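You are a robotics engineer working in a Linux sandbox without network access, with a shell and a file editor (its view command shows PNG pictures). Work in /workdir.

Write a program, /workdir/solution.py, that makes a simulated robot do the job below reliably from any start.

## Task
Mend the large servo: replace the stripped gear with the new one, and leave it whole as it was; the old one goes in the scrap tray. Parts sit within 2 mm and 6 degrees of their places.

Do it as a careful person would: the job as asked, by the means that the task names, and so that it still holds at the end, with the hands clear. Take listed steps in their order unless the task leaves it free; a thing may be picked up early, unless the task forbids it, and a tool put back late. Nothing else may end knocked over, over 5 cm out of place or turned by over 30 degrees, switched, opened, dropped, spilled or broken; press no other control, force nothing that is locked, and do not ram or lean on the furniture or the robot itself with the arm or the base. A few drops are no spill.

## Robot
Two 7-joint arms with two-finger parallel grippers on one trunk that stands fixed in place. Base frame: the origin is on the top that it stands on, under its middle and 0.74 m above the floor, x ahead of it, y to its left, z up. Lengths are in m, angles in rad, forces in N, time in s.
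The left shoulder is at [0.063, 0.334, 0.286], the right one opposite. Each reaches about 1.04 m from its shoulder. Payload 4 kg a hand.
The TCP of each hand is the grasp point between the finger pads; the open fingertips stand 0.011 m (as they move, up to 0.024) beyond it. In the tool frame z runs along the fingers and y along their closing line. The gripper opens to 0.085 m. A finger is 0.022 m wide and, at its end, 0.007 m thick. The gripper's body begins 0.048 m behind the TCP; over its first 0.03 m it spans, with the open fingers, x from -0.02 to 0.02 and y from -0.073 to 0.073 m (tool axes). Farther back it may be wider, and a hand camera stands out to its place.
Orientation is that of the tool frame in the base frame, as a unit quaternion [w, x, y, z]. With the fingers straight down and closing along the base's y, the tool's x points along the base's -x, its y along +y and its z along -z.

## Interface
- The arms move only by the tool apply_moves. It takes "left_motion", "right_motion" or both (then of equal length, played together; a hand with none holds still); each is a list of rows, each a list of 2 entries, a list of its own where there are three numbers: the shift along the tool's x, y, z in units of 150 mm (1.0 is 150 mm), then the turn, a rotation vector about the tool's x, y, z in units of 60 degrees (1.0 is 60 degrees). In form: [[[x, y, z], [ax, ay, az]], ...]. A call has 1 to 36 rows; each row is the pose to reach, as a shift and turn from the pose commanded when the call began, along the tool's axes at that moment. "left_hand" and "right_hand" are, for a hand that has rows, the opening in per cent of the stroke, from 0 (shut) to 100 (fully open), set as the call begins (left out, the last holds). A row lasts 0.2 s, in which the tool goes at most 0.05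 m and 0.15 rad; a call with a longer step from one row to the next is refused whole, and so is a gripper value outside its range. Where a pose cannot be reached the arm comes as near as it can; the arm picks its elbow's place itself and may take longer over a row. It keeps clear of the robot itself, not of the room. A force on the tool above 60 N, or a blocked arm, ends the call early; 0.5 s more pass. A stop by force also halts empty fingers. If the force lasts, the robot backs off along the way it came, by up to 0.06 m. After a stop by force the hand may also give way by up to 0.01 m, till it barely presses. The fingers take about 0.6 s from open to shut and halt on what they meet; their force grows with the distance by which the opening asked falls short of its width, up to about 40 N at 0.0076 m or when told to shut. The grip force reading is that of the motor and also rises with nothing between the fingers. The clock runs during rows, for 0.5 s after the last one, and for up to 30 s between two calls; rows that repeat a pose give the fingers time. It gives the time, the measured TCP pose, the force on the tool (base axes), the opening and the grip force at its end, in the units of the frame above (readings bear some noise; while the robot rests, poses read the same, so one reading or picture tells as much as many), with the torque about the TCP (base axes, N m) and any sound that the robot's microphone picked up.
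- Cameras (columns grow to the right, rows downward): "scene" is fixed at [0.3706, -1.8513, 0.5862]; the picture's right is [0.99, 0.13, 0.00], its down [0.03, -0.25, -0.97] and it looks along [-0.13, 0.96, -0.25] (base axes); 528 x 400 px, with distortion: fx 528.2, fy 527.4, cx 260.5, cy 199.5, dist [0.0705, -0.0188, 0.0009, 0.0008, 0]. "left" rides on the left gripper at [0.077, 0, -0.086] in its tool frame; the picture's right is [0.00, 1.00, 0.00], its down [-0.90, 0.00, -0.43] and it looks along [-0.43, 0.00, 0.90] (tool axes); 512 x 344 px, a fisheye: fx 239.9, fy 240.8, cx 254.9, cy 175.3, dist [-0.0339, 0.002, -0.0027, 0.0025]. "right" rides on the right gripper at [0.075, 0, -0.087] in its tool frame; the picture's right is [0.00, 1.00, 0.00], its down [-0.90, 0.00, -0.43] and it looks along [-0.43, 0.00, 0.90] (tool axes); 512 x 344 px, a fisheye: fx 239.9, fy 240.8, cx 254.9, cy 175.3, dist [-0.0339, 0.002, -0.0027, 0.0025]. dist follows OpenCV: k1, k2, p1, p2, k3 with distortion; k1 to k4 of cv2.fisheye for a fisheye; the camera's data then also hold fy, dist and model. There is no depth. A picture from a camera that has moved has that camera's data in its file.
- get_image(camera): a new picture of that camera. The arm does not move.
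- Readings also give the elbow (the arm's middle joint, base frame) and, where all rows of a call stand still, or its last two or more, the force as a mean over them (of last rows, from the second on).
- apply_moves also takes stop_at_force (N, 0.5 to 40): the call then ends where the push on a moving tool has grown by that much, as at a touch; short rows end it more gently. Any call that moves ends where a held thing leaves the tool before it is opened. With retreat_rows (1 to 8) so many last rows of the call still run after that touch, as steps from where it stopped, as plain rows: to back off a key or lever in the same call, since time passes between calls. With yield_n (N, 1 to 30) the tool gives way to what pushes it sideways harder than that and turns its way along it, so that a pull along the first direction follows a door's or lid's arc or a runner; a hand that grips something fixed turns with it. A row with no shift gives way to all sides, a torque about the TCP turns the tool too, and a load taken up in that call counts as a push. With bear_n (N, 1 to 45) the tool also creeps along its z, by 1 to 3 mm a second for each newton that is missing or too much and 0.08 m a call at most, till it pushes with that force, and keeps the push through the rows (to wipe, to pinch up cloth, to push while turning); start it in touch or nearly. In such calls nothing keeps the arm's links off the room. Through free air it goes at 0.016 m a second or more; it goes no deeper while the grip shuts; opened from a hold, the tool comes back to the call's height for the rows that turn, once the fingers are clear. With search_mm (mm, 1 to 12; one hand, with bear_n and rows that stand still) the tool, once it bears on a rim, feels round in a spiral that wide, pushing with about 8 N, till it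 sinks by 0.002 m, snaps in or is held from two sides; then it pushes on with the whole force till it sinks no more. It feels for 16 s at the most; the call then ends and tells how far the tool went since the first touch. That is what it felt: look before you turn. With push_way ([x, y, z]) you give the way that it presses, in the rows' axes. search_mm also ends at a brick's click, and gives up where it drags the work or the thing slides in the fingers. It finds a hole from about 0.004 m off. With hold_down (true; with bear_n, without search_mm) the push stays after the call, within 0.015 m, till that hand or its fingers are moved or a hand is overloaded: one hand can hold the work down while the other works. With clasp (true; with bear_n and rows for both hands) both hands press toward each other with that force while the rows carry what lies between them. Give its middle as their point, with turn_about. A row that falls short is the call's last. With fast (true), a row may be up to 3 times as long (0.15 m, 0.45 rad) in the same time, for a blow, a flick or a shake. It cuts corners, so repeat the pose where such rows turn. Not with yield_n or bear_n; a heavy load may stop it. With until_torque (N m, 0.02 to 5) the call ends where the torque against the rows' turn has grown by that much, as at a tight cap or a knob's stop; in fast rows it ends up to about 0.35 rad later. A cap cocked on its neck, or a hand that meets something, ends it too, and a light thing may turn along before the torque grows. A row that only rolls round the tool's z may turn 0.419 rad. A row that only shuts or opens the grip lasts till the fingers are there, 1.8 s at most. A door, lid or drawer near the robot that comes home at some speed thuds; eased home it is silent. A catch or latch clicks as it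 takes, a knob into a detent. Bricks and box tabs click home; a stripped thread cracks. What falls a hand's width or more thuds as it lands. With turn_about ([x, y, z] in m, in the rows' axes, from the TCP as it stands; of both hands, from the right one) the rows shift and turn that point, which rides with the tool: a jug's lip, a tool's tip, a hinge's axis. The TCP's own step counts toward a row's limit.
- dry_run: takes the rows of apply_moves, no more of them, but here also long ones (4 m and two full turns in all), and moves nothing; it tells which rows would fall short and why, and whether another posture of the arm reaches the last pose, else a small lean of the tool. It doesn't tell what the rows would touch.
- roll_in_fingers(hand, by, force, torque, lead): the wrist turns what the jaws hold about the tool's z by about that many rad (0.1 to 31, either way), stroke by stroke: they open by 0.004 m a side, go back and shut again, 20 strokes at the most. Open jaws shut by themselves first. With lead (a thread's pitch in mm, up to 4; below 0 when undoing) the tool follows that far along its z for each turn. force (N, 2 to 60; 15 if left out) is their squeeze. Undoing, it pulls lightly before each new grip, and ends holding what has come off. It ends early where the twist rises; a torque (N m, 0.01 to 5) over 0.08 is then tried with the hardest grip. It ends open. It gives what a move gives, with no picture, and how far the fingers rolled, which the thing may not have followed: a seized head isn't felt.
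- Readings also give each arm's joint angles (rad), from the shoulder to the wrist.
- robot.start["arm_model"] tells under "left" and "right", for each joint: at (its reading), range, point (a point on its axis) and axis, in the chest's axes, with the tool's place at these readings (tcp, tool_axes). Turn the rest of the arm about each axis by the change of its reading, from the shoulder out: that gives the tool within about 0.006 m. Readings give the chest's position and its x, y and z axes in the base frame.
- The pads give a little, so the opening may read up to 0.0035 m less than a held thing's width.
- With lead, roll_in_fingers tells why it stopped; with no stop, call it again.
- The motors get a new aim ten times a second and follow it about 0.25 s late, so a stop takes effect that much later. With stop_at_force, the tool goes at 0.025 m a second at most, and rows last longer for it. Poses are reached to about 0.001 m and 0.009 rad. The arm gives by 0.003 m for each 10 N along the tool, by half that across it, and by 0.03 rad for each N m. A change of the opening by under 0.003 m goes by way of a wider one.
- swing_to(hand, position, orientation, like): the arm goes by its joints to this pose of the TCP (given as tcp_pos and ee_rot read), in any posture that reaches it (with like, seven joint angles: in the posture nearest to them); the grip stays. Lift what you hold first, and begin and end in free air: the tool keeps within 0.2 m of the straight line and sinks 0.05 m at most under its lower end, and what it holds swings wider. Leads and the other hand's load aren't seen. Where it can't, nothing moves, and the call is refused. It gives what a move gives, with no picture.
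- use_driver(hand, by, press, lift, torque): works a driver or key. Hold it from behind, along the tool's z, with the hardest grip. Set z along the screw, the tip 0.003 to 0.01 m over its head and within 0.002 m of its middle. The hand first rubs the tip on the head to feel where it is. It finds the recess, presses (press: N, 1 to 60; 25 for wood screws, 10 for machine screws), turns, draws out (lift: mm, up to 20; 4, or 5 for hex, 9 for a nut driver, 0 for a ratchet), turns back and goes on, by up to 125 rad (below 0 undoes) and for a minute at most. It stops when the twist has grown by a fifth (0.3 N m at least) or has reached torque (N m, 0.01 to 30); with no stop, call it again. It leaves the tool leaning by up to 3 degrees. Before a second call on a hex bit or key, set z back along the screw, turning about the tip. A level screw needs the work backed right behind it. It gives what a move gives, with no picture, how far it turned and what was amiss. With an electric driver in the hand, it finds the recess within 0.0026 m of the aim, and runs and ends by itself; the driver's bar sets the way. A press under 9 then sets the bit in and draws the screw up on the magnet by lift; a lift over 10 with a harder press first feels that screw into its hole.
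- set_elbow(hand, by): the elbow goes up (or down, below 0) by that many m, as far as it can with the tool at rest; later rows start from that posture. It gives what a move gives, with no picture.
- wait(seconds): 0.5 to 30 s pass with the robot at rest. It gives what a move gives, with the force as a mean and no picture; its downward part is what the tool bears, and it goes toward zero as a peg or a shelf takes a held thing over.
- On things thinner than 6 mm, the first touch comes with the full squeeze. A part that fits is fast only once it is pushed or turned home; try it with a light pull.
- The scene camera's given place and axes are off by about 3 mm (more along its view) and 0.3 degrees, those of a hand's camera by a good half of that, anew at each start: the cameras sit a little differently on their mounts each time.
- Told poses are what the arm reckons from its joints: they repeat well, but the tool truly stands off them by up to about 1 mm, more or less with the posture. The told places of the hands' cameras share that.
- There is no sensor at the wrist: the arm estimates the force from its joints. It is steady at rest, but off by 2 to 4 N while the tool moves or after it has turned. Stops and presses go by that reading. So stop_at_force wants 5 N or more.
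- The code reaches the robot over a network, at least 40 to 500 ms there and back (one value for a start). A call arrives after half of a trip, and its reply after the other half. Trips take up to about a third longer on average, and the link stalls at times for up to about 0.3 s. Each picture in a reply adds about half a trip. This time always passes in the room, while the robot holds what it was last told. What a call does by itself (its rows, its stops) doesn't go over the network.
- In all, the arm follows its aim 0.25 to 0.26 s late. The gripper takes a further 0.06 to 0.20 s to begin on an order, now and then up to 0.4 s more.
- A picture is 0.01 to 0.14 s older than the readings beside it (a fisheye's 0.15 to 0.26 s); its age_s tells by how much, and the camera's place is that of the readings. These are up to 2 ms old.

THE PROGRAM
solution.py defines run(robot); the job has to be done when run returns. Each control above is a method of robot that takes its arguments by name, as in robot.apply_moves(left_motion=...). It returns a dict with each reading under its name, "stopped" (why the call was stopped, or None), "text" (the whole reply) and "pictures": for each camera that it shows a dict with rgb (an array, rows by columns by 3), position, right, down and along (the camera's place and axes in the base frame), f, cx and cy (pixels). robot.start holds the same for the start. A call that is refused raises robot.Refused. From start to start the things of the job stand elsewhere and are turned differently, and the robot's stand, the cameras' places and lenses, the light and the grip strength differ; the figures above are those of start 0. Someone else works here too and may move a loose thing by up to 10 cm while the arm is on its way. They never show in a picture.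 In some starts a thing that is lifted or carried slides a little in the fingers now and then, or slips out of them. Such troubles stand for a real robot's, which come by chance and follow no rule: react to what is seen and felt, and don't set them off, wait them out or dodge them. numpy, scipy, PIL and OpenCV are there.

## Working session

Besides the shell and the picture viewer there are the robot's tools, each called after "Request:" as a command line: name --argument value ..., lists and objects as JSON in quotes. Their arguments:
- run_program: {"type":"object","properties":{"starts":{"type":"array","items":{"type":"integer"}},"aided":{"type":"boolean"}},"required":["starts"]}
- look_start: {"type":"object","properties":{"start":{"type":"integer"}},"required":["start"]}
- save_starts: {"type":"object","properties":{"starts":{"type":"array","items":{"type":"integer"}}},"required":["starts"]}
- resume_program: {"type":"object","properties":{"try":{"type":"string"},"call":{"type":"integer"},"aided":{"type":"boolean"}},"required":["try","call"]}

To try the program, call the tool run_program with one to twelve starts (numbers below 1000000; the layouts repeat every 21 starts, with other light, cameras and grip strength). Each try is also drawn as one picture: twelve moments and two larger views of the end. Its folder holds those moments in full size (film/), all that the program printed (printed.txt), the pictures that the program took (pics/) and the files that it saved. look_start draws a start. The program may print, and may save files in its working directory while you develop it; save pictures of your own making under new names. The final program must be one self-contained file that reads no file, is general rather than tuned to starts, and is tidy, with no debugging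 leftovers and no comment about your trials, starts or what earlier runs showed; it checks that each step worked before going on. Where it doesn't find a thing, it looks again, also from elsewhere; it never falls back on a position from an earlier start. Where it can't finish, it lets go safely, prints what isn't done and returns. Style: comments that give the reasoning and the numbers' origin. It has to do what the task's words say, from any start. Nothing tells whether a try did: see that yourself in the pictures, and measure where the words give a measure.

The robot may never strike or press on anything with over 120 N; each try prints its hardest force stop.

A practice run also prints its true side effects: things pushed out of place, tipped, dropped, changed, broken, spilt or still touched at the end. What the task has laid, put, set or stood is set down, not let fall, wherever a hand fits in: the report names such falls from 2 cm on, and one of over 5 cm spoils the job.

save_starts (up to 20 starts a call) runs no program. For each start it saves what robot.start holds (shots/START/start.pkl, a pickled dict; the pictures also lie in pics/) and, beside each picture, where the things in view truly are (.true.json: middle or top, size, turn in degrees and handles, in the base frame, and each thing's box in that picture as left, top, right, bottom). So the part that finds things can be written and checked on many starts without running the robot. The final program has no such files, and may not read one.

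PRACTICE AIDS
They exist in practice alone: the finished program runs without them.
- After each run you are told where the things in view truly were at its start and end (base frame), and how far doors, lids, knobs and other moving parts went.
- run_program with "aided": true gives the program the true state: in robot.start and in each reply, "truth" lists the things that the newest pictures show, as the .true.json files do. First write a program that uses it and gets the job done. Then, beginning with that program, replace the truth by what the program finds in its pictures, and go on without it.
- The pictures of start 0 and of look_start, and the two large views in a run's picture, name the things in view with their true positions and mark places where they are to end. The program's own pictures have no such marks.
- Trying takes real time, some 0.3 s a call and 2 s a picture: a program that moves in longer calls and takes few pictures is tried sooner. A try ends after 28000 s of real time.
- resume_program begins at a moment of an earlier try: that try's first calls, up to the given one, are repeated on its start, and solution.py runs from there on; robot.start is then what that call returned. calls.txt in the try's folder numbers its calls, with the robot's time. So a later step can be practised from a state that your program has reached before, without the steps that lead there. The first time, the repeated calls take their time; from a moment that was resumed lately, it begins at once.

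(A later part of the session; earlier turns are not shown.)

```bash
cd /workdir && cat dev/p3_vision.py dev/p4_bench.py
```

```text
# ======================================================================
# Seeing
# ======================================================================

# The green bench top in a picture in which white things come out grey. Each picture is
# scaled to this, which takes out the light's strength and the camera's colour cast.
BENCH_COLOUR = np.array([93.0, 118.0, 96.0], np.float32)


def ramp(value, zero, one):
    return np.clip((value - zero) / (one - zero), 0, 1)


def sample(image, pixels):
    """The image at these (..., 2) pixel places; 0 outside it."""
    grid = pixels.reshape(len(pixels), -1, 2).astype(np.float32)
    values = cv2.remap(image, grid, None, cv2.INTER_LINEAR)
    return values.reshape(pixels.shape[:-1] + image.shape[2:])


def disc(radius):
    """A round kernel with this radius in cells."""
    span = np.arange(-int(np.ceil(radius)), int(np.ceil(radius)) + 1)
    return (np.hypot(*np.meshgrid(span, span)) <= radius).astype(np.uint8)


def blot(image, pixels):
    cv2.fillConvexPoly(image, cv2.convexHull(np.round(pixels).astype(np.int32)), 0)


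class View:
    """A hand camera's picture. mount is the correction of that camera's place, in the tool frame."""

    def __init__(self, picture, tool, opening, mount, bare_points, pillars):
        self.picture, self.tool, self.mount = picture, tool, mount
        self.axes = np.array([picture["right"], picture["down"], picture["along"]], float)
        rgb = cv2.GaussianBlur(picture["rgb"].astype(np.float32), (0, 0), 0.7)
        self.seen = self._unhidden(opening, pillars)
        pixels = self.project(bare_points)
        bench = sample(rgb, pixels)[sample(self.seen, pixels) > 0.99] + 1
        if len(bench) > 20:
            # Some of these points are hidden behind things, and are less green for it.
            green = np.log(bench) @ [-0.5, 1, -0.5]
            rgb *= BENCH_COLOUR / np.median(bench[green > np.percentile(green, 80) - 0.08], axis=0)
        self.bright = rgb.mean(2) / BENCH_COLOUR.mean()
        # Ratios of the channels don't change in a shadow; the 6 keeps the grain of dark pixels down.
        red, green, blue = cv2.split(np.log(rgb + 6))
        self.red_green, self.green_blue = red - green, green - blue
        self._likeness = {}

    @property
    def position(self):
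        return self.picture["position"] + self.tool.R @ self.mount

    def scale(self, point):
        """Pixels to a metre there."""
        return self.picture["f"] / np.linalg.norm(point - self.position)

    def project(self, points):
        x, y, z = np.moveaxis((points - self.position) @ self.axes.T, -1, 0)
        aside = np.hypot(x, y) + 1e-9
        angle = np.minimum(np.arctan2(aside, z), 1.5)
        scale = angle * np.polyval(np.r_[self.picture["dist"][::-1], 1], angle ** 2) / aside
        return np.stack([self.picture["cx"] + self.picture["f"] * x * scale,
                         self.picture["cy"] + self.picture["fy"] * y * scale], -1)

    def _unhidden(self, opening, pillars):
        """1 where the picture shows the room: inside the lens's circle, and beside the fingers
        and the pillars (the trunk and the arms' feet, which are as grey as a gear)."""
        rows, columns = self.picture["rgb"].shape[:2]
        seen = np.zeros((rows, columns), np.float32)
        cv2.circle(seen, (round(self.picture["cx"]), round(self.picture["cy"])), columns // 2 - 6, 1, -1)
        half, tip = opening / 2, finger_reach(opening)
        pad = list(itertools.product((-0.011, 0.011), (half, half + 0.007), (tip - 0.001, tip - 0.04)))
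        back = list(itertools.product((-0.008, 0.008), (half, half + 0.016), (tip - 0.006, tip - 0.04)))
        links = [(x, y, z) for x in (-0.021, 0.021) for y, z in
                 ((half, tip - 0.04), (half + 0.034, tip - 0.046), (0.075, -0.06), (0.004, -0.07))]
        palm = list(itertools.product((-0.021, 0.021), (0, 0.04), (-0.046, -0.075)))
        for corners, side in itertools.product((pad, back, links, palm), (-1, 1)):
            blot(seen, self.project(self.tool.apply(np.multiply(corners, [1, side, 1]))))
        for a, b, radius in pillars:
            for centre in np.linspace(a, b, 2 + int(1.5 * np.linalg.norm(np.subtract(a, b)) / radius)):
                sight = unit(centre - self.position)
                if sight @ self.axes[2] > 0.2:
                    blot(seen, self.project(Pose(centre, turn(tip_over(sight))).apply(cylinder(2 * radius, 0, 0))))
        return cv2.erode(seen, disc(1))

    def past(self, things, level):
        """This view, less what these things hide of anything that lies at this height."""
        view = copy.copy(self)
        view.seen = self.seen.copy()
        for thing in things:
            for corners in map(thing.pose.apply, thing.pieces):
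                if corners[:, 2].max() > level and (unit(corners - self.position) @ self.axes[2]).min() > 0.1:
                    corners[:, 2] = np.maximum(corners[:, 2], level)
                    blot(view.seen, self.project(corners + 0.002 * unit(corners - corners.mean(0))))
        return view

    def likeness(self, colour):
        """From 0 to 1, how much each pixel looks like this colour. Each ramp lies halfway
        between the readings of that material and of the ones it has to be told from."""
        if colour not in self._likeness:
            rg, gb = self.red_green, self.green_blue
            green, warm = (gb - rg) / 2, rg + gb
            if colour == "bench":
                like = ramp(green, 0.08, 0.15) * ramp(np.abs(warm), 0.4, 0.3) * ramp(self.bright, 0.1, 0.2)
            elif colour == "steel":
                like = ramp(green, 0.16, 0.06) * ramp(warm, 0.55, 0.3) * ramp(warm, -0.45, -0.22)
            elif colour == "plain":     # the white and the grey plastic
                like = (ramp(green, 0.17, 0.09) * ramp(warm, 0.55, 0.35) * ramp(warm, -0.25, -0.08)
                        * ramp(self.bright, 0.1, 0.25))
            elif colour == "red":
                like = ramp(rg, 0.2, 0.6) * ramp(gb - 0.5 * rg, 0.25, 0.0)
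            elif colour == "blue":
                like = ramp(warm, -0.25, -0.45) * ramp(gb, 0.0, -0.15)
            else:   # the yellow plastic and the brass differ only in brightness
                like = ramp(gb, 0.35, 0.8) * ramp(rg - 0.5 * gb, 0.15, -0.05) * ramp(rg, -0.1, 0.05)
            self._likeness[colour] = like.astype(np.float32)
        return self._likeness[colour]

    def outline(self, thing, pose):
        """Points on the thing (base frame) that lie on its silhouette, about 2 pixels apart,
        their pixels, and the silhouette's outward normals there."""
        hulls = []
        for piece in thing.pieces:
            corners = pose.apply(piece)
            pixels = self.project(corners)
            order = cv2.convexHull(pixels.astype(np.float32), returnPoints=False)[:, 0]
            hulls.append((corners[order], pixels[order]))
        points, onward = [], []
        for corners, pixels in hulls:
            edges = np.roll(corners, -1, 0) - corners
            ends = np.r_[0, np.cumsum(np.linalg.norm(np.roll(pixels, -1, 0) - pixels, axis=1))]
            at = np.interp(np.arange(0.5, ends[-1], 2.0), ends, np.arange(len(ends)))
            edge = at.astype(int)
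            here = corners[edge] + (at - edge)[:, None] * edges[edge]
            shown, spots = np.ones(len(here), bool), self.project(here)
            for _, other in hulls:
                if other is not pixels:
                    outward = unit(np.roll(other, -1, 0) - other) @ [[0, -1], [1, 0]]
                    shown &= (spots @ outward.T - (other * outward).sum(1)).max(1) > 0.7
            points.append(here[shown])
            onward.append(edges[edge][shown])
        points, onward = np.vstack(points), np.vstack(onward)
        pixels = self.project(points)
        return points, pixels, unit(self.project(points + 0.01 * onward) - pixels) @ [[0, -1], [1, 0]]

    def edges(self, thing, pose, reach):
        """Where the thing's colour ends, within reach (m) of its silhouette: the points, how their
        pixels move outward per metre that they move, how far out the edge is, and how clear it is."""
        points, pixels, normals = self.outline(thing, pose)
        if not len(points):
            return points, points, np.zeros(0), np.zeros(0)
        span = np.ceil(reach * self.scale(pose.p)) + 3
        steps = np.arange(-span, span + 0.1, 0.5)
        across = pixels[:, None] + steps[:, None] * normals[:, None]
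        drop = -ndimage.gaussian_filter1d(sample(self.likeness(thing.colour), across), 2.0, order=1, mode="nearest")
        drop *= ndimage.minimum_filter1d(sample(self.seen, across), 5) > 0.99
        best = 1 + np.argmax((drop * (1 - 0.4 * (steps / span) ** 2))[:, 1:-1], axis=1)
        before, peak, after = (drop[np.arange(len(drop)), best + k] for k in (-1, 0, 1))
        out = steps[best] + 0.25 * np.clip((after - before) / np.maximum(2 * peak - before - after, 1e-6), -2, 2)
        # A full step in a picture blurred by a pixel falls by about 0.14 in half a pixel.
        clear = ramp(np.minimum(before, after), 0.03, 0.11) * (sample(self.seen, pixels) > 0.99)
        moves = np.stack([((self.project(points + 1e-4 * axis) - pixels) * normals).sum(1) / 1e-4
                          for axis in np.eye(3)], 1)
        return points, moves, out, clear

    def dot(self, thing, hole, pose, reach):
        """The clearest dot within reach (m) of where a hole should show, given like two edges."""
        def shade(pixels):
            return sample(self.bright, pixels) * (0.4 + 0.6 * sample(self.likeness(thing.colour), pixels))

        x, z, diameter, _ = hole
        point = pose.apply([x, 0, z])
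        pixel = self.project(point)
        steps = np.arange(-1, 1.01, 0.1) * (reach * self.scale(point) + 1)
        offsets = np.stack(np.meshgrid(steps, steps), -1).reshape(-1, 2)
        ring = self.project(pose.apply(cylinder(1.6 * diameter, z, z, x)[:24:2])) - pixel
        # A bore is a quarter to two thirds darker than all round it, which a shadow or a flank isn't.
        rim = shade(pixel + offsets[:, None] + ring).min(1)
        depth = 1 - shade(pixel + offsets[:, None] + 0.2 * ring).mean(1) / (rim + 0.01)
        best = np.argmax(depth)
        moves = (self.project(point + 1e-4 * np.eye(3)) - pixel).T / 1e-4
        return np.array([point, point]), moves, offsets[best], np.full(2, ramp(depth[best], 0.05, 0.22))

    def faces(self, hole, pose):
        """From 0 to 1, how well a hole shows; from over 60 degrees aside, or under 3 pixels wide, it doesn't."""
        x, z, diameter, way = hole
        point = pose.apply([x, 0, z])
        return (ramp(way * pose.axis @ unit(self.position - point), 0.5, 0.75)
                * ramp(diameter * self.scale(point), 3, 4.5) * sample(self.seen, self.project(point[None]))[0])

    def silhouette(self, pieces, pose):
        inside = np.zeros(self.seen.shape, np.uint8)
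        for piece in pieces:
            pixels = self.project(pose.apply(piece))
            pixels -= 0.5 * unit(pixels - pixels.mean(0))      # the filling adds half a pixel
            cv2.fillConvexPoly(inside, cv2.convexHull(np.round(16 * pixels).astype(np.int32)), 1, shift=4)
        return inside

    def agreement(self, thing, pose, roughly=False):
        """Overlap (0 to 1) of the silhouette with the thing's colour in and 4 mm round it,
        and the share of the silhouette that is in sight. Unless roughly, its holes count too."""
        inside, hub = self.silhouette(thing.pieces, pose), self.silhouette(thing.hubs, pose)
        rim = cv2.dilate(inside, disc(min(0.004 * self.scale(pose.p) + 1, 12))) - inside
        like = np.where(hub, inside, self.likeness(thing.colour)) * self.seen
        in_sight = (inside * self.seen).sum()
        overlap = (inside * like).sum() / (in_sight + (rim * like).sum() + 1)
        for hole in () if roughly else thing.holes:
            if weight := self.faces(hole, pose):
                overlap *= 1 + weight * (0.35 * self.dot(thing, hole, pose, 0.0005)[3][0] - 0.25)
        return overlap, in_sight / (inside.sum() + 1.0)


def agreement(views, thing, pose, roughly=False):
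    overlap, in_sight = np.array([view.agreement(thing, pose, roughly) for view in views]).T
    return overlap @ in_sight / max(in_sight.sum(), 0.3 * len(views))


def fit(views, members, pose, leeway, reach=0.008, axes=np.eye(3), mount=None):
    """Move a pose until the silhouettes of its members, (thing, pose in that frame), lie on
    the edges in the views.

    leeway: how far it may be off along and about the three axes (m, rad; 0 holds it fixed).
    mount: a camera's correction, which is then found too, in place.
    """
    leeway = np.r_[leeway, np.full(3, 0.0 if mount is None else 0.002), 0.5]
    pivot = members[0][1].apply(members[0][0].middle)
    total = np.zeros(10)       # in units of the leeway; the last is how far colours bleed outward, in pixels
    for within in np.geomspace(reach, 0.0012, 7):
        rows, misses, weights = [], [], []
        for view, (thing, offset) in itertools.product(views, members):
            # A dot counts as much as ten points on an edge, and doesn't bleed.
            clues = [(view.edges(thing, pose * offset, within), 1.0, 1.0)]
            clues += [(view.dot(thing, hole, pose * offset, within), 10 * weight, 0.0)
                      for hole in thing.holes if (weight := view.faces(hole, pose * offset))]
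            for (points, moves, out, clear), weight, bleeds in clues:
                out = out - bleeds * total[9] * leeway[9]
                own = -moves @ view.tool.R if view.mount is mount else 0 * moves
                rows.append(np.c_[moves @ axes, np.cross(points - pose.apply(pivot), moves) @ axes,
                                  own, np.full(len(out), bleeds)])
                misses.append(out)
                weights.append(weight * clear / (1 + (out / (0.4 + 0.3 * within * np.linalg.norm(moves, axis=1))) ** 2))
        rows, misses, weights = np.vstack(rows) * leeway, np.concatenate(misses), np.concatenate(weights)
        step = np.linalg.solve(rows.T @ (weights[:, None] * rows) + np.eye(10), rows.T @ (weights * misses) - total)
        step /= max(1.0, np.linalg.norm((step * leeway)[3:6]) / 0.3)
        total += step
        step *= leeway
        R = turn(axes @ step[3:6]) @ pose.R
        pose = Pose(pose.apply(pivot) + axes @ step[:3] - R @ pivot, R)
        if mount is not None:
            mount += step[6:9]
    return pose


ON_A_LEVEL = np.array([0.02, 0.02, 0.0, 0.0, 0.0, 0.5])
ANY_WAY = np.array([0.02, 0.02, 0.02, 0.5, 0.5, 0.5])


def fit_thing(views, thing, pose, leeway, **options):
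    found = fit(views, [(thing, Pose([0, 0, 0]))], pose, leeway, **options)
    if thing.round:     # a silhouette doesn't show its turn, so that stays as it was
        found.R = pose.R @ turn(tip_over(pose.R.T @ found.axis))
    return found
# ======================================================================
# The map of the bench
# ======================================================================

CELL = 0.005
GRID = np.dstack(np.meshgrid(np.arange(-0.2, 0.8, CELL), np.arange(-1.0, 1.0, CELL), 0.0, indexing="ij"))
TALLEST = 0.27                       # the leaflet on its stand
LEVELS = (0.0, 0.01, 0.02, 0.035, 0.05, 0.07, 0.09, 0.12, 0.16, 0.21)
WALL = 9.0


def cells_under(points):
    """Their rows and their columns."""
    cells = np.round((points[..., :2] - GRID[0, 0, :2]) / CELL)
    return tuple(np.moveaxis(np.clip(cells, 0, np.array(GRID.shape[:2]) - 1).astype(np.int32), -1, 0))


def footprint(points, margin=0.0):
    """The cells under the convex hull of these points."""
    hull = cv2.convexHull(np.stack(cells_under(points)[::-1], 1))
    under = cv2.fillConvexPoly(np.zeros(GRID.shape[:2], np.uint8), hull, 1)
    return cv2.dilate(under, disc(margin / CELL)) > 0


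def around(values, outer, inner=0.0):
    """For each cell, the mean of the values between these distances from it."""
    kernel = disc(outer / CELL).astype(np.float32)
    if inner:
        hole = disc(inner / CELL)
        kernel -= np.pad(hole, (len(kernel) - len(hole)) // 2)
    return cv2.filter2D(values.astype(np.float32), -1, kernel / kernel.sum())


def large_patches(mask, least):
    """1 on those patches of the mask that have more than so many cells."""
    _, labels, stats, _ = cv2.connectedComponentsWithStats(mask, connectivity=4)
    return (mask * (stats[:, cv2.CC_STAT_AREA] > least)[labels]).astype(np.float32)


class Bench:
    """How high things may stand on each cell. What hasn't been seen counts as taken."""

    def __init__(self, things):
        self.things = things
        self.pillars = []                # where the robot stands; the arms keep clear of that by its model
        self.ignored = []                # what is no obstacle just now, such as the part being taken
        self.carved = np.full(GRID.shape[:2], TALLEST, np.float32)
        self.indoors = np.zeros(GRID.shape[:2], bool)
        self._state, self._heights = None, {}

    def no_wall_between(self, points):
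        self.indoors = footprint(np.vstack([GRID[self.indoors], points]))

    def bare_points(self):
        """Points of the bare top. Before any picture: the strip that the robot itself stands on."""
        bare = self.carved == 0
        if not bare.any():
            bare = footprint(box(0.3, 0.6, 0, 0) + [0.15, 0, 0])
        return GRID[::3, ::3][bare[::3, ::3]]

    def carve(self, view):
        """The air is free wherever the bench's top is seen through it. Gives the cells seen bare."""
        top = cv2.erode((view.likeness("bench") * view.seen > 0.5).astype(np.uint8), disc(1.5))
        top = large_patches(top, 2500)   # small green ones are print, such as the squares of a chess diagram
        for level in LEVELS[::-1]:
            free = sample(top, view.project(GRID + level * UP)) > 0.99
            self.carved = np.where(free, np.minimum(self.carved, np.float32(level)), self.carved)
        if free.any():
            self.no_wall_between(GRID[free])
        return free

    def known(self, but=()):
        return [thing for thing in self.things if thing.pose is not None and thing not in but]

    def heights(self, radius=0.0):
        """The greatest height of anything unknown within this radius of each cell."""
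        state = [self.carved, self.indoors] + [thing.pose for thing in self.things]
        if self._state is None or any(now is not then for now, then in zip(state, self._state)):
            heights = self.carved.copy()
            # Carving leaves a skirt round a thing, so what has a model is taken out of the map.
            for thing in self.known():
                heights[footprint(thing.pose.apply(thing.corners), 0.025)] = 0
            for pillar in self.pillars:
                heights[footprint(pillar + cylinder(0.16, 0, 0))] = 0
            # The bench shows from the side under a leaning board such as the leaflet, and that carves
            # off the board's upper corners. So what is broad and tall is taken to be 4 cm broader.
            cores = cv2.erode(((heights > 0.2) & self.indoors).astype(np.uint8), disc(0.015 / CELL))
            heights = np.maximum(heights, TALLEST * cv2.dilate(large_patches(cores, 400), disc(0.055 / CELL)))
            self._state, self._heights = state, {0: np.where(self.indoors, heights, np.float32(WALL))}
        cells = int(np.ceil(radius / CELL))
        if cells not in self._heights:
            self._heights[cells] = cv2.dilate(self._heights[0], disc(cells))
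        return self._heights[cells]

    def headroom(self, centres, radii):
        """How far spheres (..., k, 3) with these k radii are clear of the bench and of all that is on it."""
        rows, columns = cells_under(centres)
        under = [self.heights(radius)[rows[..., k], columns[..., k]] for k, radius in enumerate(radii)]
        gaps = centres[..., 2] - np.stack(under, -1)
        for thing in self.known(but=self.ignored):
            near = np.linalg.norm(centres - thing.place, axis=-1) < thing.radius + radii + 0.04
            local = thing.pose.inverse().apply(centres[near])
            for piece in thing.pieces:       # each by the box round it; its place is good to 2 mm
                outside = local - np.clip(local, piece.min(0), piece.max(0))
                gaps[near] = np.minimum(gaps[near], np.linalg.norm(outside, axis=1) - 0.002)
        return gaps - radii
```

```bash
cd /workdir && cat dev/p5_motion.py
```

```text
# ======================================================================
# The arms
# ======================================================================

STROKE = 0.085                           # full opening
ROW_SHIFT, ROW_TURN = 0.150, np.pi / 3   # the units of a row
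MOST_ROWS = 36
CAMERA_IN_TOOL = np.array([0.076, 0.0, -0.087])
SAFE_HEIGHT = TALLEST + 0.05             # with the TCP this high the hand clears everything
EASY_RADIUS = 0.36                       # from its foot; the upper arm then leans outward at that height
# Every part is taken and put straight from this far above: the cover's skirt then clears the
# shaft by 13 mm, and the camera sees the part past the fingertips.
LIFT = 0.05

# The trunk as capsules (end, end, radius), measured in the scene camera's pictures:
# its foot, the two long edges of the plate on it, and the mast that leans backward.
TRUNK = [((0.0, 0.0, 0.0), (0.0, 0.0, 0.045), 0.052),
         ((-0.11, 0.012, 0.093), (0.061, 0.012, 0.093), 0.016),
         ((-0.11, -0.012, 0.093), (0.061, -0.012, 0.093), 0.016),
         ((0.0, 0.0, 0.1), (-0.175, 0.0, 0.8), 0.02)]
SELF_MARGIN = 0.008                      # the arm model is good to 0.006 m


class Trouble(Exception):
    """A step didn't work; it can be tried again after a new look."""


class Missing(Trouble):
    """A thing wasn't found, though it was looked for from many places."""


class Link:
    """The robot's controls. It keeps the newest readings and counts what the microphone hears:
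    the cover and the wheel pop as they come loose, and snap as they become fast."""

    def __init__(self, robot):
        self.robot, self.readings = robot, dict(robot.start)
        self.pops = self.snaps = 0

    def call(self, control, **arguments):
        try:
            reply = getattr(self.robot, control)(**arguments)
        except self.robot.Refused as refusal:
            raise Trouble(f"{control} was refused ({refusal})")
        self.readings.update(reply)
        heard = "".join(line for line in reply["text"].split("\n") if line.startswith("heard"))
        self.pops += heard.count("pop")
        self.snaps += heard.count("snap")
        return reply


def finger_reach(opening):
    """How far the fingertips stand beyond the TCP: they swing on 57 mm links, from
    0.011 m when open to 0.024 m when nearly shut."""
    return min(0.024, np.sqrt(0.05715 ** 2 - (opening / 2 - 0.0049) ** 2) - 0.032)


def hand_spheres(opening):
    """Spheres (x, y, z, radius; tool frame) that cover the hand above its fingertips."""
    half, tip = opening / 2, finger_reach(opening)
    spheres = [(0, 0, -0.075, 0.024), (0, 0, -0.135, 0.042),           # palm, body
               (0, 0, -0.18, 0.042), (0, 0, -0.225, 0.042), (0, 0, -0.27, 0.05),
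               (0.083, 0, -0.098, 0.02), (0.055, 0, -0.115, 0.013),    # camera on its stalk
               (-0.04, 0, -0.103, 0.024)]                              # cable box
    for side in (-1, 1):
        spheres += [(0, side * (half + 0.005), tip - 0.036, 0.013),    # finger
                    (0, side * (half + 0.014), tip - 0.06, 0.02),      # knuckles
                    (0, side * 0.048, -0.07, 0.024),
                    (0.058, side * 0.026, -0.15, 0.024)]               # the wrist's sensor bar
    return np.array(spheres)


def fingertips(opening):
    """Spheres in the four corners of the fingertips."""
    half = opening / 2 + 0.0035
    return np.array(list(itertools.product((-0.008, 0.008), (-half, half), [finger_reach(opening) - 0.003], [0.003])))


def finger_sides(opening):
    """Spheres along the pads' edges, whose backs thicken from 7 mm at the end to 16 mm at 40 mm
    from it, and in the corners of the links, which stand out by 38 mm just above that."""
    spheres = [(x, radius, back, radius) for back, radius in ((0.011, 0.0045), (0.02, 0.006)) for x in (-0.006, 0.006)]
    return np.array([(x, side * (opening / 2 + out), finger_reach(opening) - back, radius)
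                     for x, out, back, radius in spheres + [(0, 0.025, 0.053, 0.015)] for side in (-1, 1)])


def likeness_of_poses(tools, pose):
    """1 for the same pose, falling to 0 at 5 cm or about 45 degrees from it."""
    return (ramp(np.linalg.norm(tools.p - pose.p, axis=1), 0.05, 0)
            * ramp(np.linalg.norm(tools.R - pose.R, axis=(1, 2)), 1.1, 0))


def roundabout_way(a, b, clear):
    """Grow a tree of clear ways from each of two states (see Arm._state) till they meet."""
    def nearest(ways, state):
        gaps = np.linalg.norm(([way[-1] for way in ways] - state) * [1, 1, 1, 0.1, 0.2, 0.2], axis=1)
        return ways[np.argmin(gaps)], gaps.min()

    chance, trees = np.random.default_rng(0), ([[a]], [[b]])
    for own, other in [trees, trees[::-1]] * 400:
        aim = a + chance.random(6) * (b - a) + chance.normal(0, [0, 0.15, 0, 0.6, 0.15, 0.15])
        aim[[0, 2]] = chance.uniform([0.2, min(a[2], b[2], 0.2)], [0.6, SAFE_HEIGHT + 0.04])
        way, gap = nearest(own, aim)
        way = way + [way[-1] + (aim - way[-1]) * min(1, chance.uniform(0.03, 0.12) / gap)]
        if clear(way[-2:]):
            own.append(way)
            rest, _ = nearest(other, way[-1])
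            if clear([way[-1], rest[-1]]):
                way = way + rest[::-1] if own is trees[0] else rest + way[::-1]
                for corner in range(len(way) - 2, 0, -1):
                    if clear([way[corner - 1], way[corner + 1]]):
                        del way[corner]
                return way
    return None


class Arm:
    """One arm, always worked with its elbow up in the plane through base and wrist."""

    def __init__(self, link, name, bench):
        self.link, self.name, self.bench = link, name, bench
        self.other = None
        self.pose = self.measured        # the commanded pose, from which rows count
        self.hover = None                # where it came down from
        self.home = None                 # where it waits while the other arm moves
        self.part, self.held = None, None    # what it holds, and that part's pose in the tool frame
        self.sure = False                # whether that pose can be trusted
        self.choice, self.shunned = None, []     # the pose last chosen, and those that led to trouble
        self.mount = np.zeros(3)         # correction of the camera's told place
        model = link.readings["arm_model"][name]
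        joints = np.array(model["point"]) + link.readings["chest position"]
        self.limits = np.array(model["range"])
        self.side = -model["axis"][0][2]         # +1 left, -1 right: they mirror each other
        self.shoulder = np.array([joints[0, 0], joints[0, 1], joints[1, 2]])
        self.foot = (self.shoulder * [1, 1, 0], self.shoulder, 0.05)
        self.upper = np.linalg.norm(joints[3] - joints[1])
        self.fore = np.linalg.norm(joints[5] - joints[3])
        self.hand = np.linalg.norm(np.subtract(model["tcp"], model["point"][5]))

    # ---- readings

    def read(self, what):
        return np.array(self.link.readings[f"{self.name}_{what}"], float)

    @property
    def measured(self):
        return Pose(self.read("tcp_pos"), Rotation.from_quat(np.roll(self.read("ee_rot"), -1)).as_matrix())

    @property
    def width(self):
        return float(np.clip(self.read("grip_width"), 0, STROKE))

    def capsules(self):
        """This arm as the other one's obstacle: at home, where it will be when that one moves."""
        tool, elbow = self.measured, self.read("elbow")
        if self.home is not None and self.pose is not self.home:
            tool, elbow = self.home, self.solve(self.home[None])[1][0]
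        wrist = tool.p - self.hand * tool.axis
        return [(self.foot[0], self.shoulder, 0.056), (self.shoulder, elbow, 0.06), (elbow, wrist, 0.06),
                (wrist, tool.p - 0.08 * tool.axis, 0.1)]

    def load(self, opening):
        """Spheres that keep 10 mm round the fingertips and the held part."""
        spheres = fingertips(opening)
        if self.part is not None:
            corners = self.held.apply(np.vstack([piece[::len(piece) // 8] for piece in self.part.pieces]))
            spheres = np.vstack([spheres, np.c_[corners, np.zeros(len(corners))]])
        return spheres + [0, 0, 0, 0.01]

    # ---- what can be reached, and without touching anything

    def solve(self, tools):
        """Joint angles, elbows and wrists for a row of tool poses."""
        wrist = tools.p - self.hand * tools.axis
        to = wrist - self.shoulder
        bearing = np.arctan2(to[:, 1], to[:, 0])
        cosine = ((to ** 2).sum(1) - self.upper ** 2 - self.fore ** 2) / (2 * self.upper * self.fore)
        bend = np.arccos(np.clip(cosine, -1, 1))
        pitch = (np.arctan2(np.hypot(to[:, 0], to[:, 1]), to[:, 2])
                 - np.arctan2(self.fore * np.sin(bend), self.upper + self.fore * np.cos(bend)))
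        elbow = self.shoulder + self.upper * (turn_z(bearing) @ turn_y(pitch))[:, :, 2]
        # What is left for the wrist is a z-y-z turn; its last joint reads 0 with the camera outward.
        rest = (turn_z(bearing) @ turn_y(pitch + bend)).transpose(0, 2, 1) @ tools.R @ turn_z(np.pi)
        roll = np.arctan2(rest[:, 1, 2], rest[:, 0, 2])
        rest = turn_z(-roll) @ rest
        nod, twist = np.arctan2(rest[:, 0, 2], rest[:, 2, 2]), np.arctan2(rest[:, 1, 0], rest[:, 1, 1])
        angles = np.stack([-self.side * bearing, pitch, 0 * bend, bend, self.side * roll, nod, self.side * twist], 1)
        return angles, elbow, wrist

    def slack(self, tools):
        """For a row of tool poses, how far (rad) all joints are from where they mustn't go."""
        angles = self.solve(tools)[0]
        # The elbow wanders a little by itself, so the rolling joints keep more in reserve.
        reserve = np.array([0.3, 0.1, 0.0, 0.025, 0.3, 0.1, 0.3])
        to_ends = np.minimum(angles - self.limits[:, 0], self.limits[:, 1] - angles) - reserve
        # Where two joints line up (an upright upper arm, a stretched elbow, a straight wrist)
        # the arm may come out in another posture, so it keeps to one side of those places.
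        _, pitch, _, bend, roll, nod, _ = angles.T
        wrist = np.maximum(nod * np.cos(roll) - 0.08, np.minimum(nod * np.abs(np.sin(roll)) - 0.5, 2 - np.abs(roll)))
        return np.c_[to_ends, pitch - 0.04, bend - 0.3, wrist].min(1)

    def clearance(self, tools, opening, load):
        """For a row of tool poses, the least gap (m) between this arm, with its load, and anything else."""
        _, elbow, wrist = self.solve(tools)
        spheres = np.vstack([hand_spheres(opening), load])
        hand = tools[:, None].apply(spheres[:, :3])
        share = np.linspace(0, 1, 7)[None, :, None]
        forearm = wrist[:, None] + share * (elbow - wrist)[:, None]
        upper_arm = elbow[:, None] + share[:, :4] * (self.shoulder - elbow)[:, None]
        centres, radii = np.concatenate([hand, forearm, upper_arm], 1), np.r_[spheres[:, 3], np.full(11, 0.052)]
        gaps = [distance_to_segment(centres, a, b) - radii - radius for a, b, radius in TRUNK + self.other.capsules()]
        gaps.append(distance_to_segment(hand, *self.foot[:2]) - spheres[:, 3] - 0.055)
        return np.minimum(np.hstack(gaps).min(1) - SELF_MARGIN, self.bench.headroom(centres, radii).min(1))

    def room(self, tools, opening, load=np.zeros((0, 4))):
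        """The clearance, or -1 where a pose can't be reached."""
        return np.where(self.slack(tools) > 0, self.clearance(tools, opening, load), -1.0)

    def effort(self, tools, opening, way=UP, tips_fit=False):
        """How awkward it is to come to each of these poses from LIFT along the way; inf where it can't be done.

        tips_fit: the fingertips' room is known otherwise (the models are too coarse within the servo or the tray).
        """
        room = np.min([self.room(tools.shifted(back * way), opening) for back in (0, LIFT / 2, LIFT)], 0)
        tips = np.vstack([fingertips(opening), finger_sides(opening)])
        free = tips_fit | (self.bench.headroom(tools[:, None].apply(tips[:, :3]), tips[:, 3]).min(1) > 0)
        angles = self.solve(tools)[0]
        cost = (4 * (np.pi - tools.tilt) + 2 * ramp(room, 0.015, 0) + ramp(np.abs(angles[:, 6]), 1.6, 2.8)
                + ramp(angles[:, 3], self.limits[3, 1] - 0.12, self.limits[3, 1]))
        if not tips_fit:
            # The map is blank close round a part, so each corner of the fingertips prefers to have
            # bare bench all round it. That turns the closing line along whatever the part lies against.
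            corners = box(0.022, opening + 0.007, 0, finger_reach(opening) - 0.003)[1::2]
            across = np.linspace(-CELL, CELL, 5)
            beside = tools[:, None, None].apply(corners[:, None] + list(itertools.product(across, across, [0])))
            cost += 8 * (self.bench.carved[cells_under(beside)] > beside[..., 2]).mean(2).max(1)
        return np.where(free & (room > 0), cost, np.inf)

    def distance(self, tools):
        """How far these poses are from the present one, in m; a radian of twist counts as 0.1 m."""
        twist = self.solve(tools)[0][:, 6] - self.solve(self.pose[None])[0][0, 6]
        return np.linalg.norm(tools.p - self.pose.p, axis=1) + 0.1 * np.abs(twist)

    # ---- ways through free air

    def _state(self, pose, near=0.0):
        """A pose as (radius, arc round the arm's foot, z, twist, tilt about x, tilt about y).

        A straight line in these numbers swings round the foot. The twist counts from the arm's
        own bearing, so it never winds the wrist past its end either.
        """
        tilt = tip_over(-pose.axis)
        level = Pose(pose.p, turn(-tilt) @ pose.R)
        x, y, z = pose.p - self.foot[0]
        to = pose.p - self.hand * pose.axis - self.shoulder
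        twist = near + wrap(level.yaw - np.arctan2(to[1], to[0]) - near)
        return np.r_[np.hypot(x, y), EASY_RADIUS * np.arctan2(y, x), z, twist, tilt[:2]]

    def _poses(self, states):
        radius, arc, z, twist = states[:, :4].T
        places = Pose(self.foot[0], turn_z(arc / EASY_RADIUS)).apply(np.c_[radius, 0 * z, z])
        tilt = turn(np.c_[states[:, 4:], 0 * z])
        to = places + self.hand * tilt[:, :, 2] - self.shoulder
        return Pose(places, tilt @ turn_z(twist + np.arctan2(to[:, 1], to[:, 0])) @ FINGERS_DOWN)

    def _along(self, corners, shift, angle):
        """Poses along straight lines between states, in steps of this shift and angle at most."""
        states = [corners[0]]
        for a, b in zip(corners, corners[1:]):
            eighths = self._poses(np.linspace(a, b, 9))
            length = 8 * np.linalg.norm(np.diff(eighths.p, axis=0), axis=1).max()
            swing = 8 * np.linalg.norm(turn_of(eighths.R[1:] @ eighths.R[:-1].transpose(0, 2, 1)), axis=1).max()
            count = int(np.ceil(round(max(length / shift, swing / angle), 3)))
            states.extend(np.linspace(a, b, count + 1)[1:])
        return self._poses(np.array(states[1:] or states))

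    def _plan(self, goal, opening):
        """A clear way, as its corners: straight, else up, across and down, else any. None if there is none."""
        a, b = self._state(self.pose, -self.side * self.read("joint angles")[6]), self._state(goal)
        load = self.load(opening)
        ends = [(end, self.clearance(end[None], opening, load)[0] - 0.002) for end in (self.pose, goal)]
        first_slack = min(self.slack(self.pose[None])[0] - 0.01, 0)
        if abs(a[3]) > np.pi:            # with its elbow aside, the arm may start with over half a turn to unwind
            first_slack = min(first_slack, self.slack(self._poses(np.r_[a[:3], np.pi, a[4:]][None]))[0] - 0.01)

        def clear(way):
            """Where an end itself is tight, the way may be as tight straight over it; and
            within 3 cm of it, it may use up as much of the load's margin."""
            tools, need = self._along(way, 0.012, 0.12), 0.0
            for end, gap in ends:
                near = np.linalg.norm(tools.p - end.p, axis=1) < 0.03
                need = np.minimum(need, np.where(apart(tools, end) < 0.005, gap, near * max(gap, -0.01)))
            return ((self.slack(tools) >= first_slack * (apart(tools, self.pose) < 0.15)).all()
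                    and (self.clearance(tools, opening, load) >= need).all())

        heights = max(a[2], b[2]) + np.array([0, 0.03, 0.07, 0.12])
        ways = [[a, b]] + [[a, np.r_[a[:2], z, a[3:]], np.r_[b[:2], z, b[3:]], b] for z in heights]
        low, high = sorted((a, b), key=lambda end: end[2])
        if low[2] < TALLEST < high[2]:   # the map misses overhangs, so it is best to cross above them all
            ways[:0] = [[a, np.r_[max(low[0], EASY_RADIUS), arc, high[2], low[3], 0, 0], b]
                        for arc in (low[1], 0.75 * low[1] + 0.25 * high[1])]
        return next(filter(clear, ways), None) or roundabout_way(a, b, clear)

    # ---- moving

    def _rows(self, poses):
        steps = [self.pose.inverse() * pose for pose in poses]
        return [[(step.p / ROW_SHIFT).tolist(), (turn_of(step.R) / ROW_TURN).tolist()] for step in steps]

    def _play(self, poses, opening=None, **options):
        """One call of apply_moves through these poses. Gives the reason if something stopped it."""
        options[f"{self.name}_motion"] = self._rows(poses)
        if opening is not None:
            options[f"{self.name}_hand"] = float(np.clip(100 * opening / STROKE, 0, 100))
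        reply = self.link.call("apply_moves", **options)
        stop = reply["stopped"] or ""
        short = "out of reach" in reply["text"]
        if "on the row's line" in stop:
            way = unit(poses[-1].p - self.pose.p)
            self.pose = Pose(self.pose.p + way * (way @ (self.measured.p - self.pose.p)), poses[-1].R)
        else:
            self.pose = self.measured if stop or short else poses[-1]
        # The thinnest things ever held are a gear's disc and the shaft's tip, at 6 mm; a bare pin has 3 mm.
        if self.part is not None and self.width < 0.0045:
            part, self.part = self.part, None
            part.last_pose = self.measured * self.held
            raise Trouble(f"the {part.name} slipped out of the fingers")
        if short:
            raise Trouble("the arm fell short of a pose")
        return stop

    def _follow(self, poses, opening=None):
        if stop := self._play(poses, opening):
            raise Trouble(f"a move was cut short ({stop})")

    def _mind_elbow(self):
        """On a long way the elbow drifts aside, where it could meet a wall."""
        if np.linalg.norm(self.read("elbow") - self.solve(self.pose[None])[1][0]) > 0.09:
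            self.link.call("set_elbow", hand=self.name, by=0.2)

    def _line(self, goal, step):
        shift, swing = goal.p - self.pose.p, turn_of(goal.R @ self.pose.R.T)
        count = int(np.clip(np.ceil(max(np.linalg.norm(shift) / step, np.linalg.norm(swing) / 0.1)), 1, MOST_ROWS))
        return [Pose(self.pose.p + shift * k / count, turn(swing * k / count) @ self.pose.R)
                for k in range(1, count + 1)]

    def slide(self, goal, step=0.012):
        """A straight move, with step metres a row."""
        self._follow(self._line(goal, step))

    def feel(self, depth, force=6.0, step=0.002, way=UP):
        """Go this far down the way, or till a touch. True if it touched."""
        return bool(self._play(self._line(self.pose.shifted(-depth * way), step), stop_at_force=force))

    def search(self):
        """Feel round for the hole, pressing downward."""
        if not self._play([self.pose] * 5, bear_n=10, search_mm=4, push_way=(self.pose.R.T @ -UP).tolist()):
            self.pose = self.measured.raised(-0.003)     # it still presses, and gives 3 mm for these 10 N

    def set_fingers(self, opening):
        self._follow([self.pose] * 3, opening)

    def travel(self, goal, opening=None):
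        """Go through free air, once the other arm is at home. False if there is no clear way."""
        way = self._plan(goal, max(self.width, opening or 0.0))
        if way is None:
            return False
        if goal is not self.home:
            self.other.go_home()
        # A part is carried at 0.1 m/s, an empty hand goes at nearly the rows' limit.
        # Two still rows let it settle, as a picture may be a quarter of a second old.
        self.hover = None
        poses = list(self._along(way, 0.04 if self.part is None else 0.02, 0.135))
        opening = opening if abs((opening or 0) - self.width) > 0.003 else None
        while len(poses) > 15:
            self._follow(poses[:11], opening)
            self._mind_elbow()
            poses, opening = poses[11:], None
        self._follow(poses + [goal] * 2, opening)
        # An earlier stop may have left the commanded pose some mm from where the tool came to rest.
        # In free air, where poses are reached to 1 mm and 0.009 rad, that shows and is put right.
        miss = goal.inverse() * self.measured
        if np.linalg.norm(miss.p) > 0.0013 or np.linalg.norm(turn_of(miss.R)) > 0.015:
            self.pose = self.measured
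            self._follow([goal] * 2)
        self._mind_elbow()
        self.hover = goal
        return True

    def back_off(self):
        """Go back up to where the last travel ended."""
        if self.hover is None or self.pose is self.hover:
            return
        if self.part is not None and self.part.snaps and self.pose.p[2] > DECK:
            # The shaft comes along with the wheel for 5 mm, till its gear meets the cover. A jerk
            # there would loosen the cover too, so what snaps is drawn off at 4 mm/s.
            self.slide(self.pose.raised(0.011), 0.0008)
        self.slide(self.hover, 0.012 if self.part is None else 0.005)
        self.hover = None

    def refuses(self, pose):
        """Close by its own body, the robot knows better than the model what it can't reach."""
        reply = self.link.call("dry_run", **{f"{self.name}_motion": self._rows([pose])})
        return "no clear posture reaches" in reply["text"]

    def travel_to_best(self, tools, costs, opening=None, onward=None):
        """Go to the cheapest of these poses that there is a way to, and from which the
        onward pose can be reached. Gives its index, or None."""
        costs = costs + 2 * self.distance(tools) + self.dislike(tools)
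        patience = 40
        while patience > 0 and np.isfinite(costs.min()):
            index = np.argmin(costs)
            self.choice = tools[index]
            self.other.go_home()
            if onward is not None and self.refuses(onward[index]):
                patience -= 1
            elif self.travel(tools[index], opening):
                return index
            else:
                patience -= 8            # a search for a way that isn't there takes seconds
            costs += 2 * likeness_of_poses(tools, tools[index])
            costs[index] = np.inf
        return None

    def dislike(self, tools):
        return sum(4 * likeness_of_poses(tools, pose) for pose in self.shunned)

    def shun_last_choice(self):
        """After trouble, so that the same thing isn't simply done again."""
        if self.choice is not None:
            self.shunned.append(self.choice)
        self.choice = None

    def stations(self, bearings):
        """Poses high over the bench, with the camera outward; bearings above 0 are to the arm's own side."""
        yaws = self.side * np.radians(bearings)
        return Pose(self.foot[0] + EASY_RADIUS * turn_z(yaws)[..., 0] + SAFE_HEIGHT * UP, tool_down(yaws))

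    def take_station(self):
        """From wherever it starts to the station straight ahead, in the posture that solve() assumes.
        False if there is no clear way."""
        station, too_low = self.stations(0), TALLEST + finger_reach(STROKE) + 0.015 - self.pose.p[2]
        if too_low > 0.001:
            self.slide(self.pose.raised(too_low))
        if not self.travel(station, STROKE):
            return False
        if self.read("joint angles")[1] < 0:
            # The shoulder is flipped over, which costs reach and which no rows undo.
            # A swing by the joints does; it may sink by 0.05 m.
            high = station.raised(0.04)
            self.slide(high)
            with contextlib.suppress(Trouble):       # refused: it works on with the reach that it has
                self.link.call("swing_to", hand=self.name, position=high.p.tolist(),
                               orientation=self.read("ee_rot").tolist(), like=self.solve(high[None])[0][0].tolist())
                self.pose = self.measured
            self.travel(station)
        return True

    def choose_home(self):
        """As far round to its own side as the room has been seen to be free, with 3 cm to spare."""
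        stations = self.stations(np.arange(75, -1, -15))
        roomy = self.room(stations, STROKE, hand_spheres(STROKE)[:8] + [0, 0, 0, 0.03]) > 0
        self.home = stations[np.argmax(roomy)] if roomy.any() else self.pose

    def go_home(self):
        if self.home is not None and self.pose is not self.home and not self.travel(self.home):
            raise Trouble(f"the {self.name} arm finds no way out")
```

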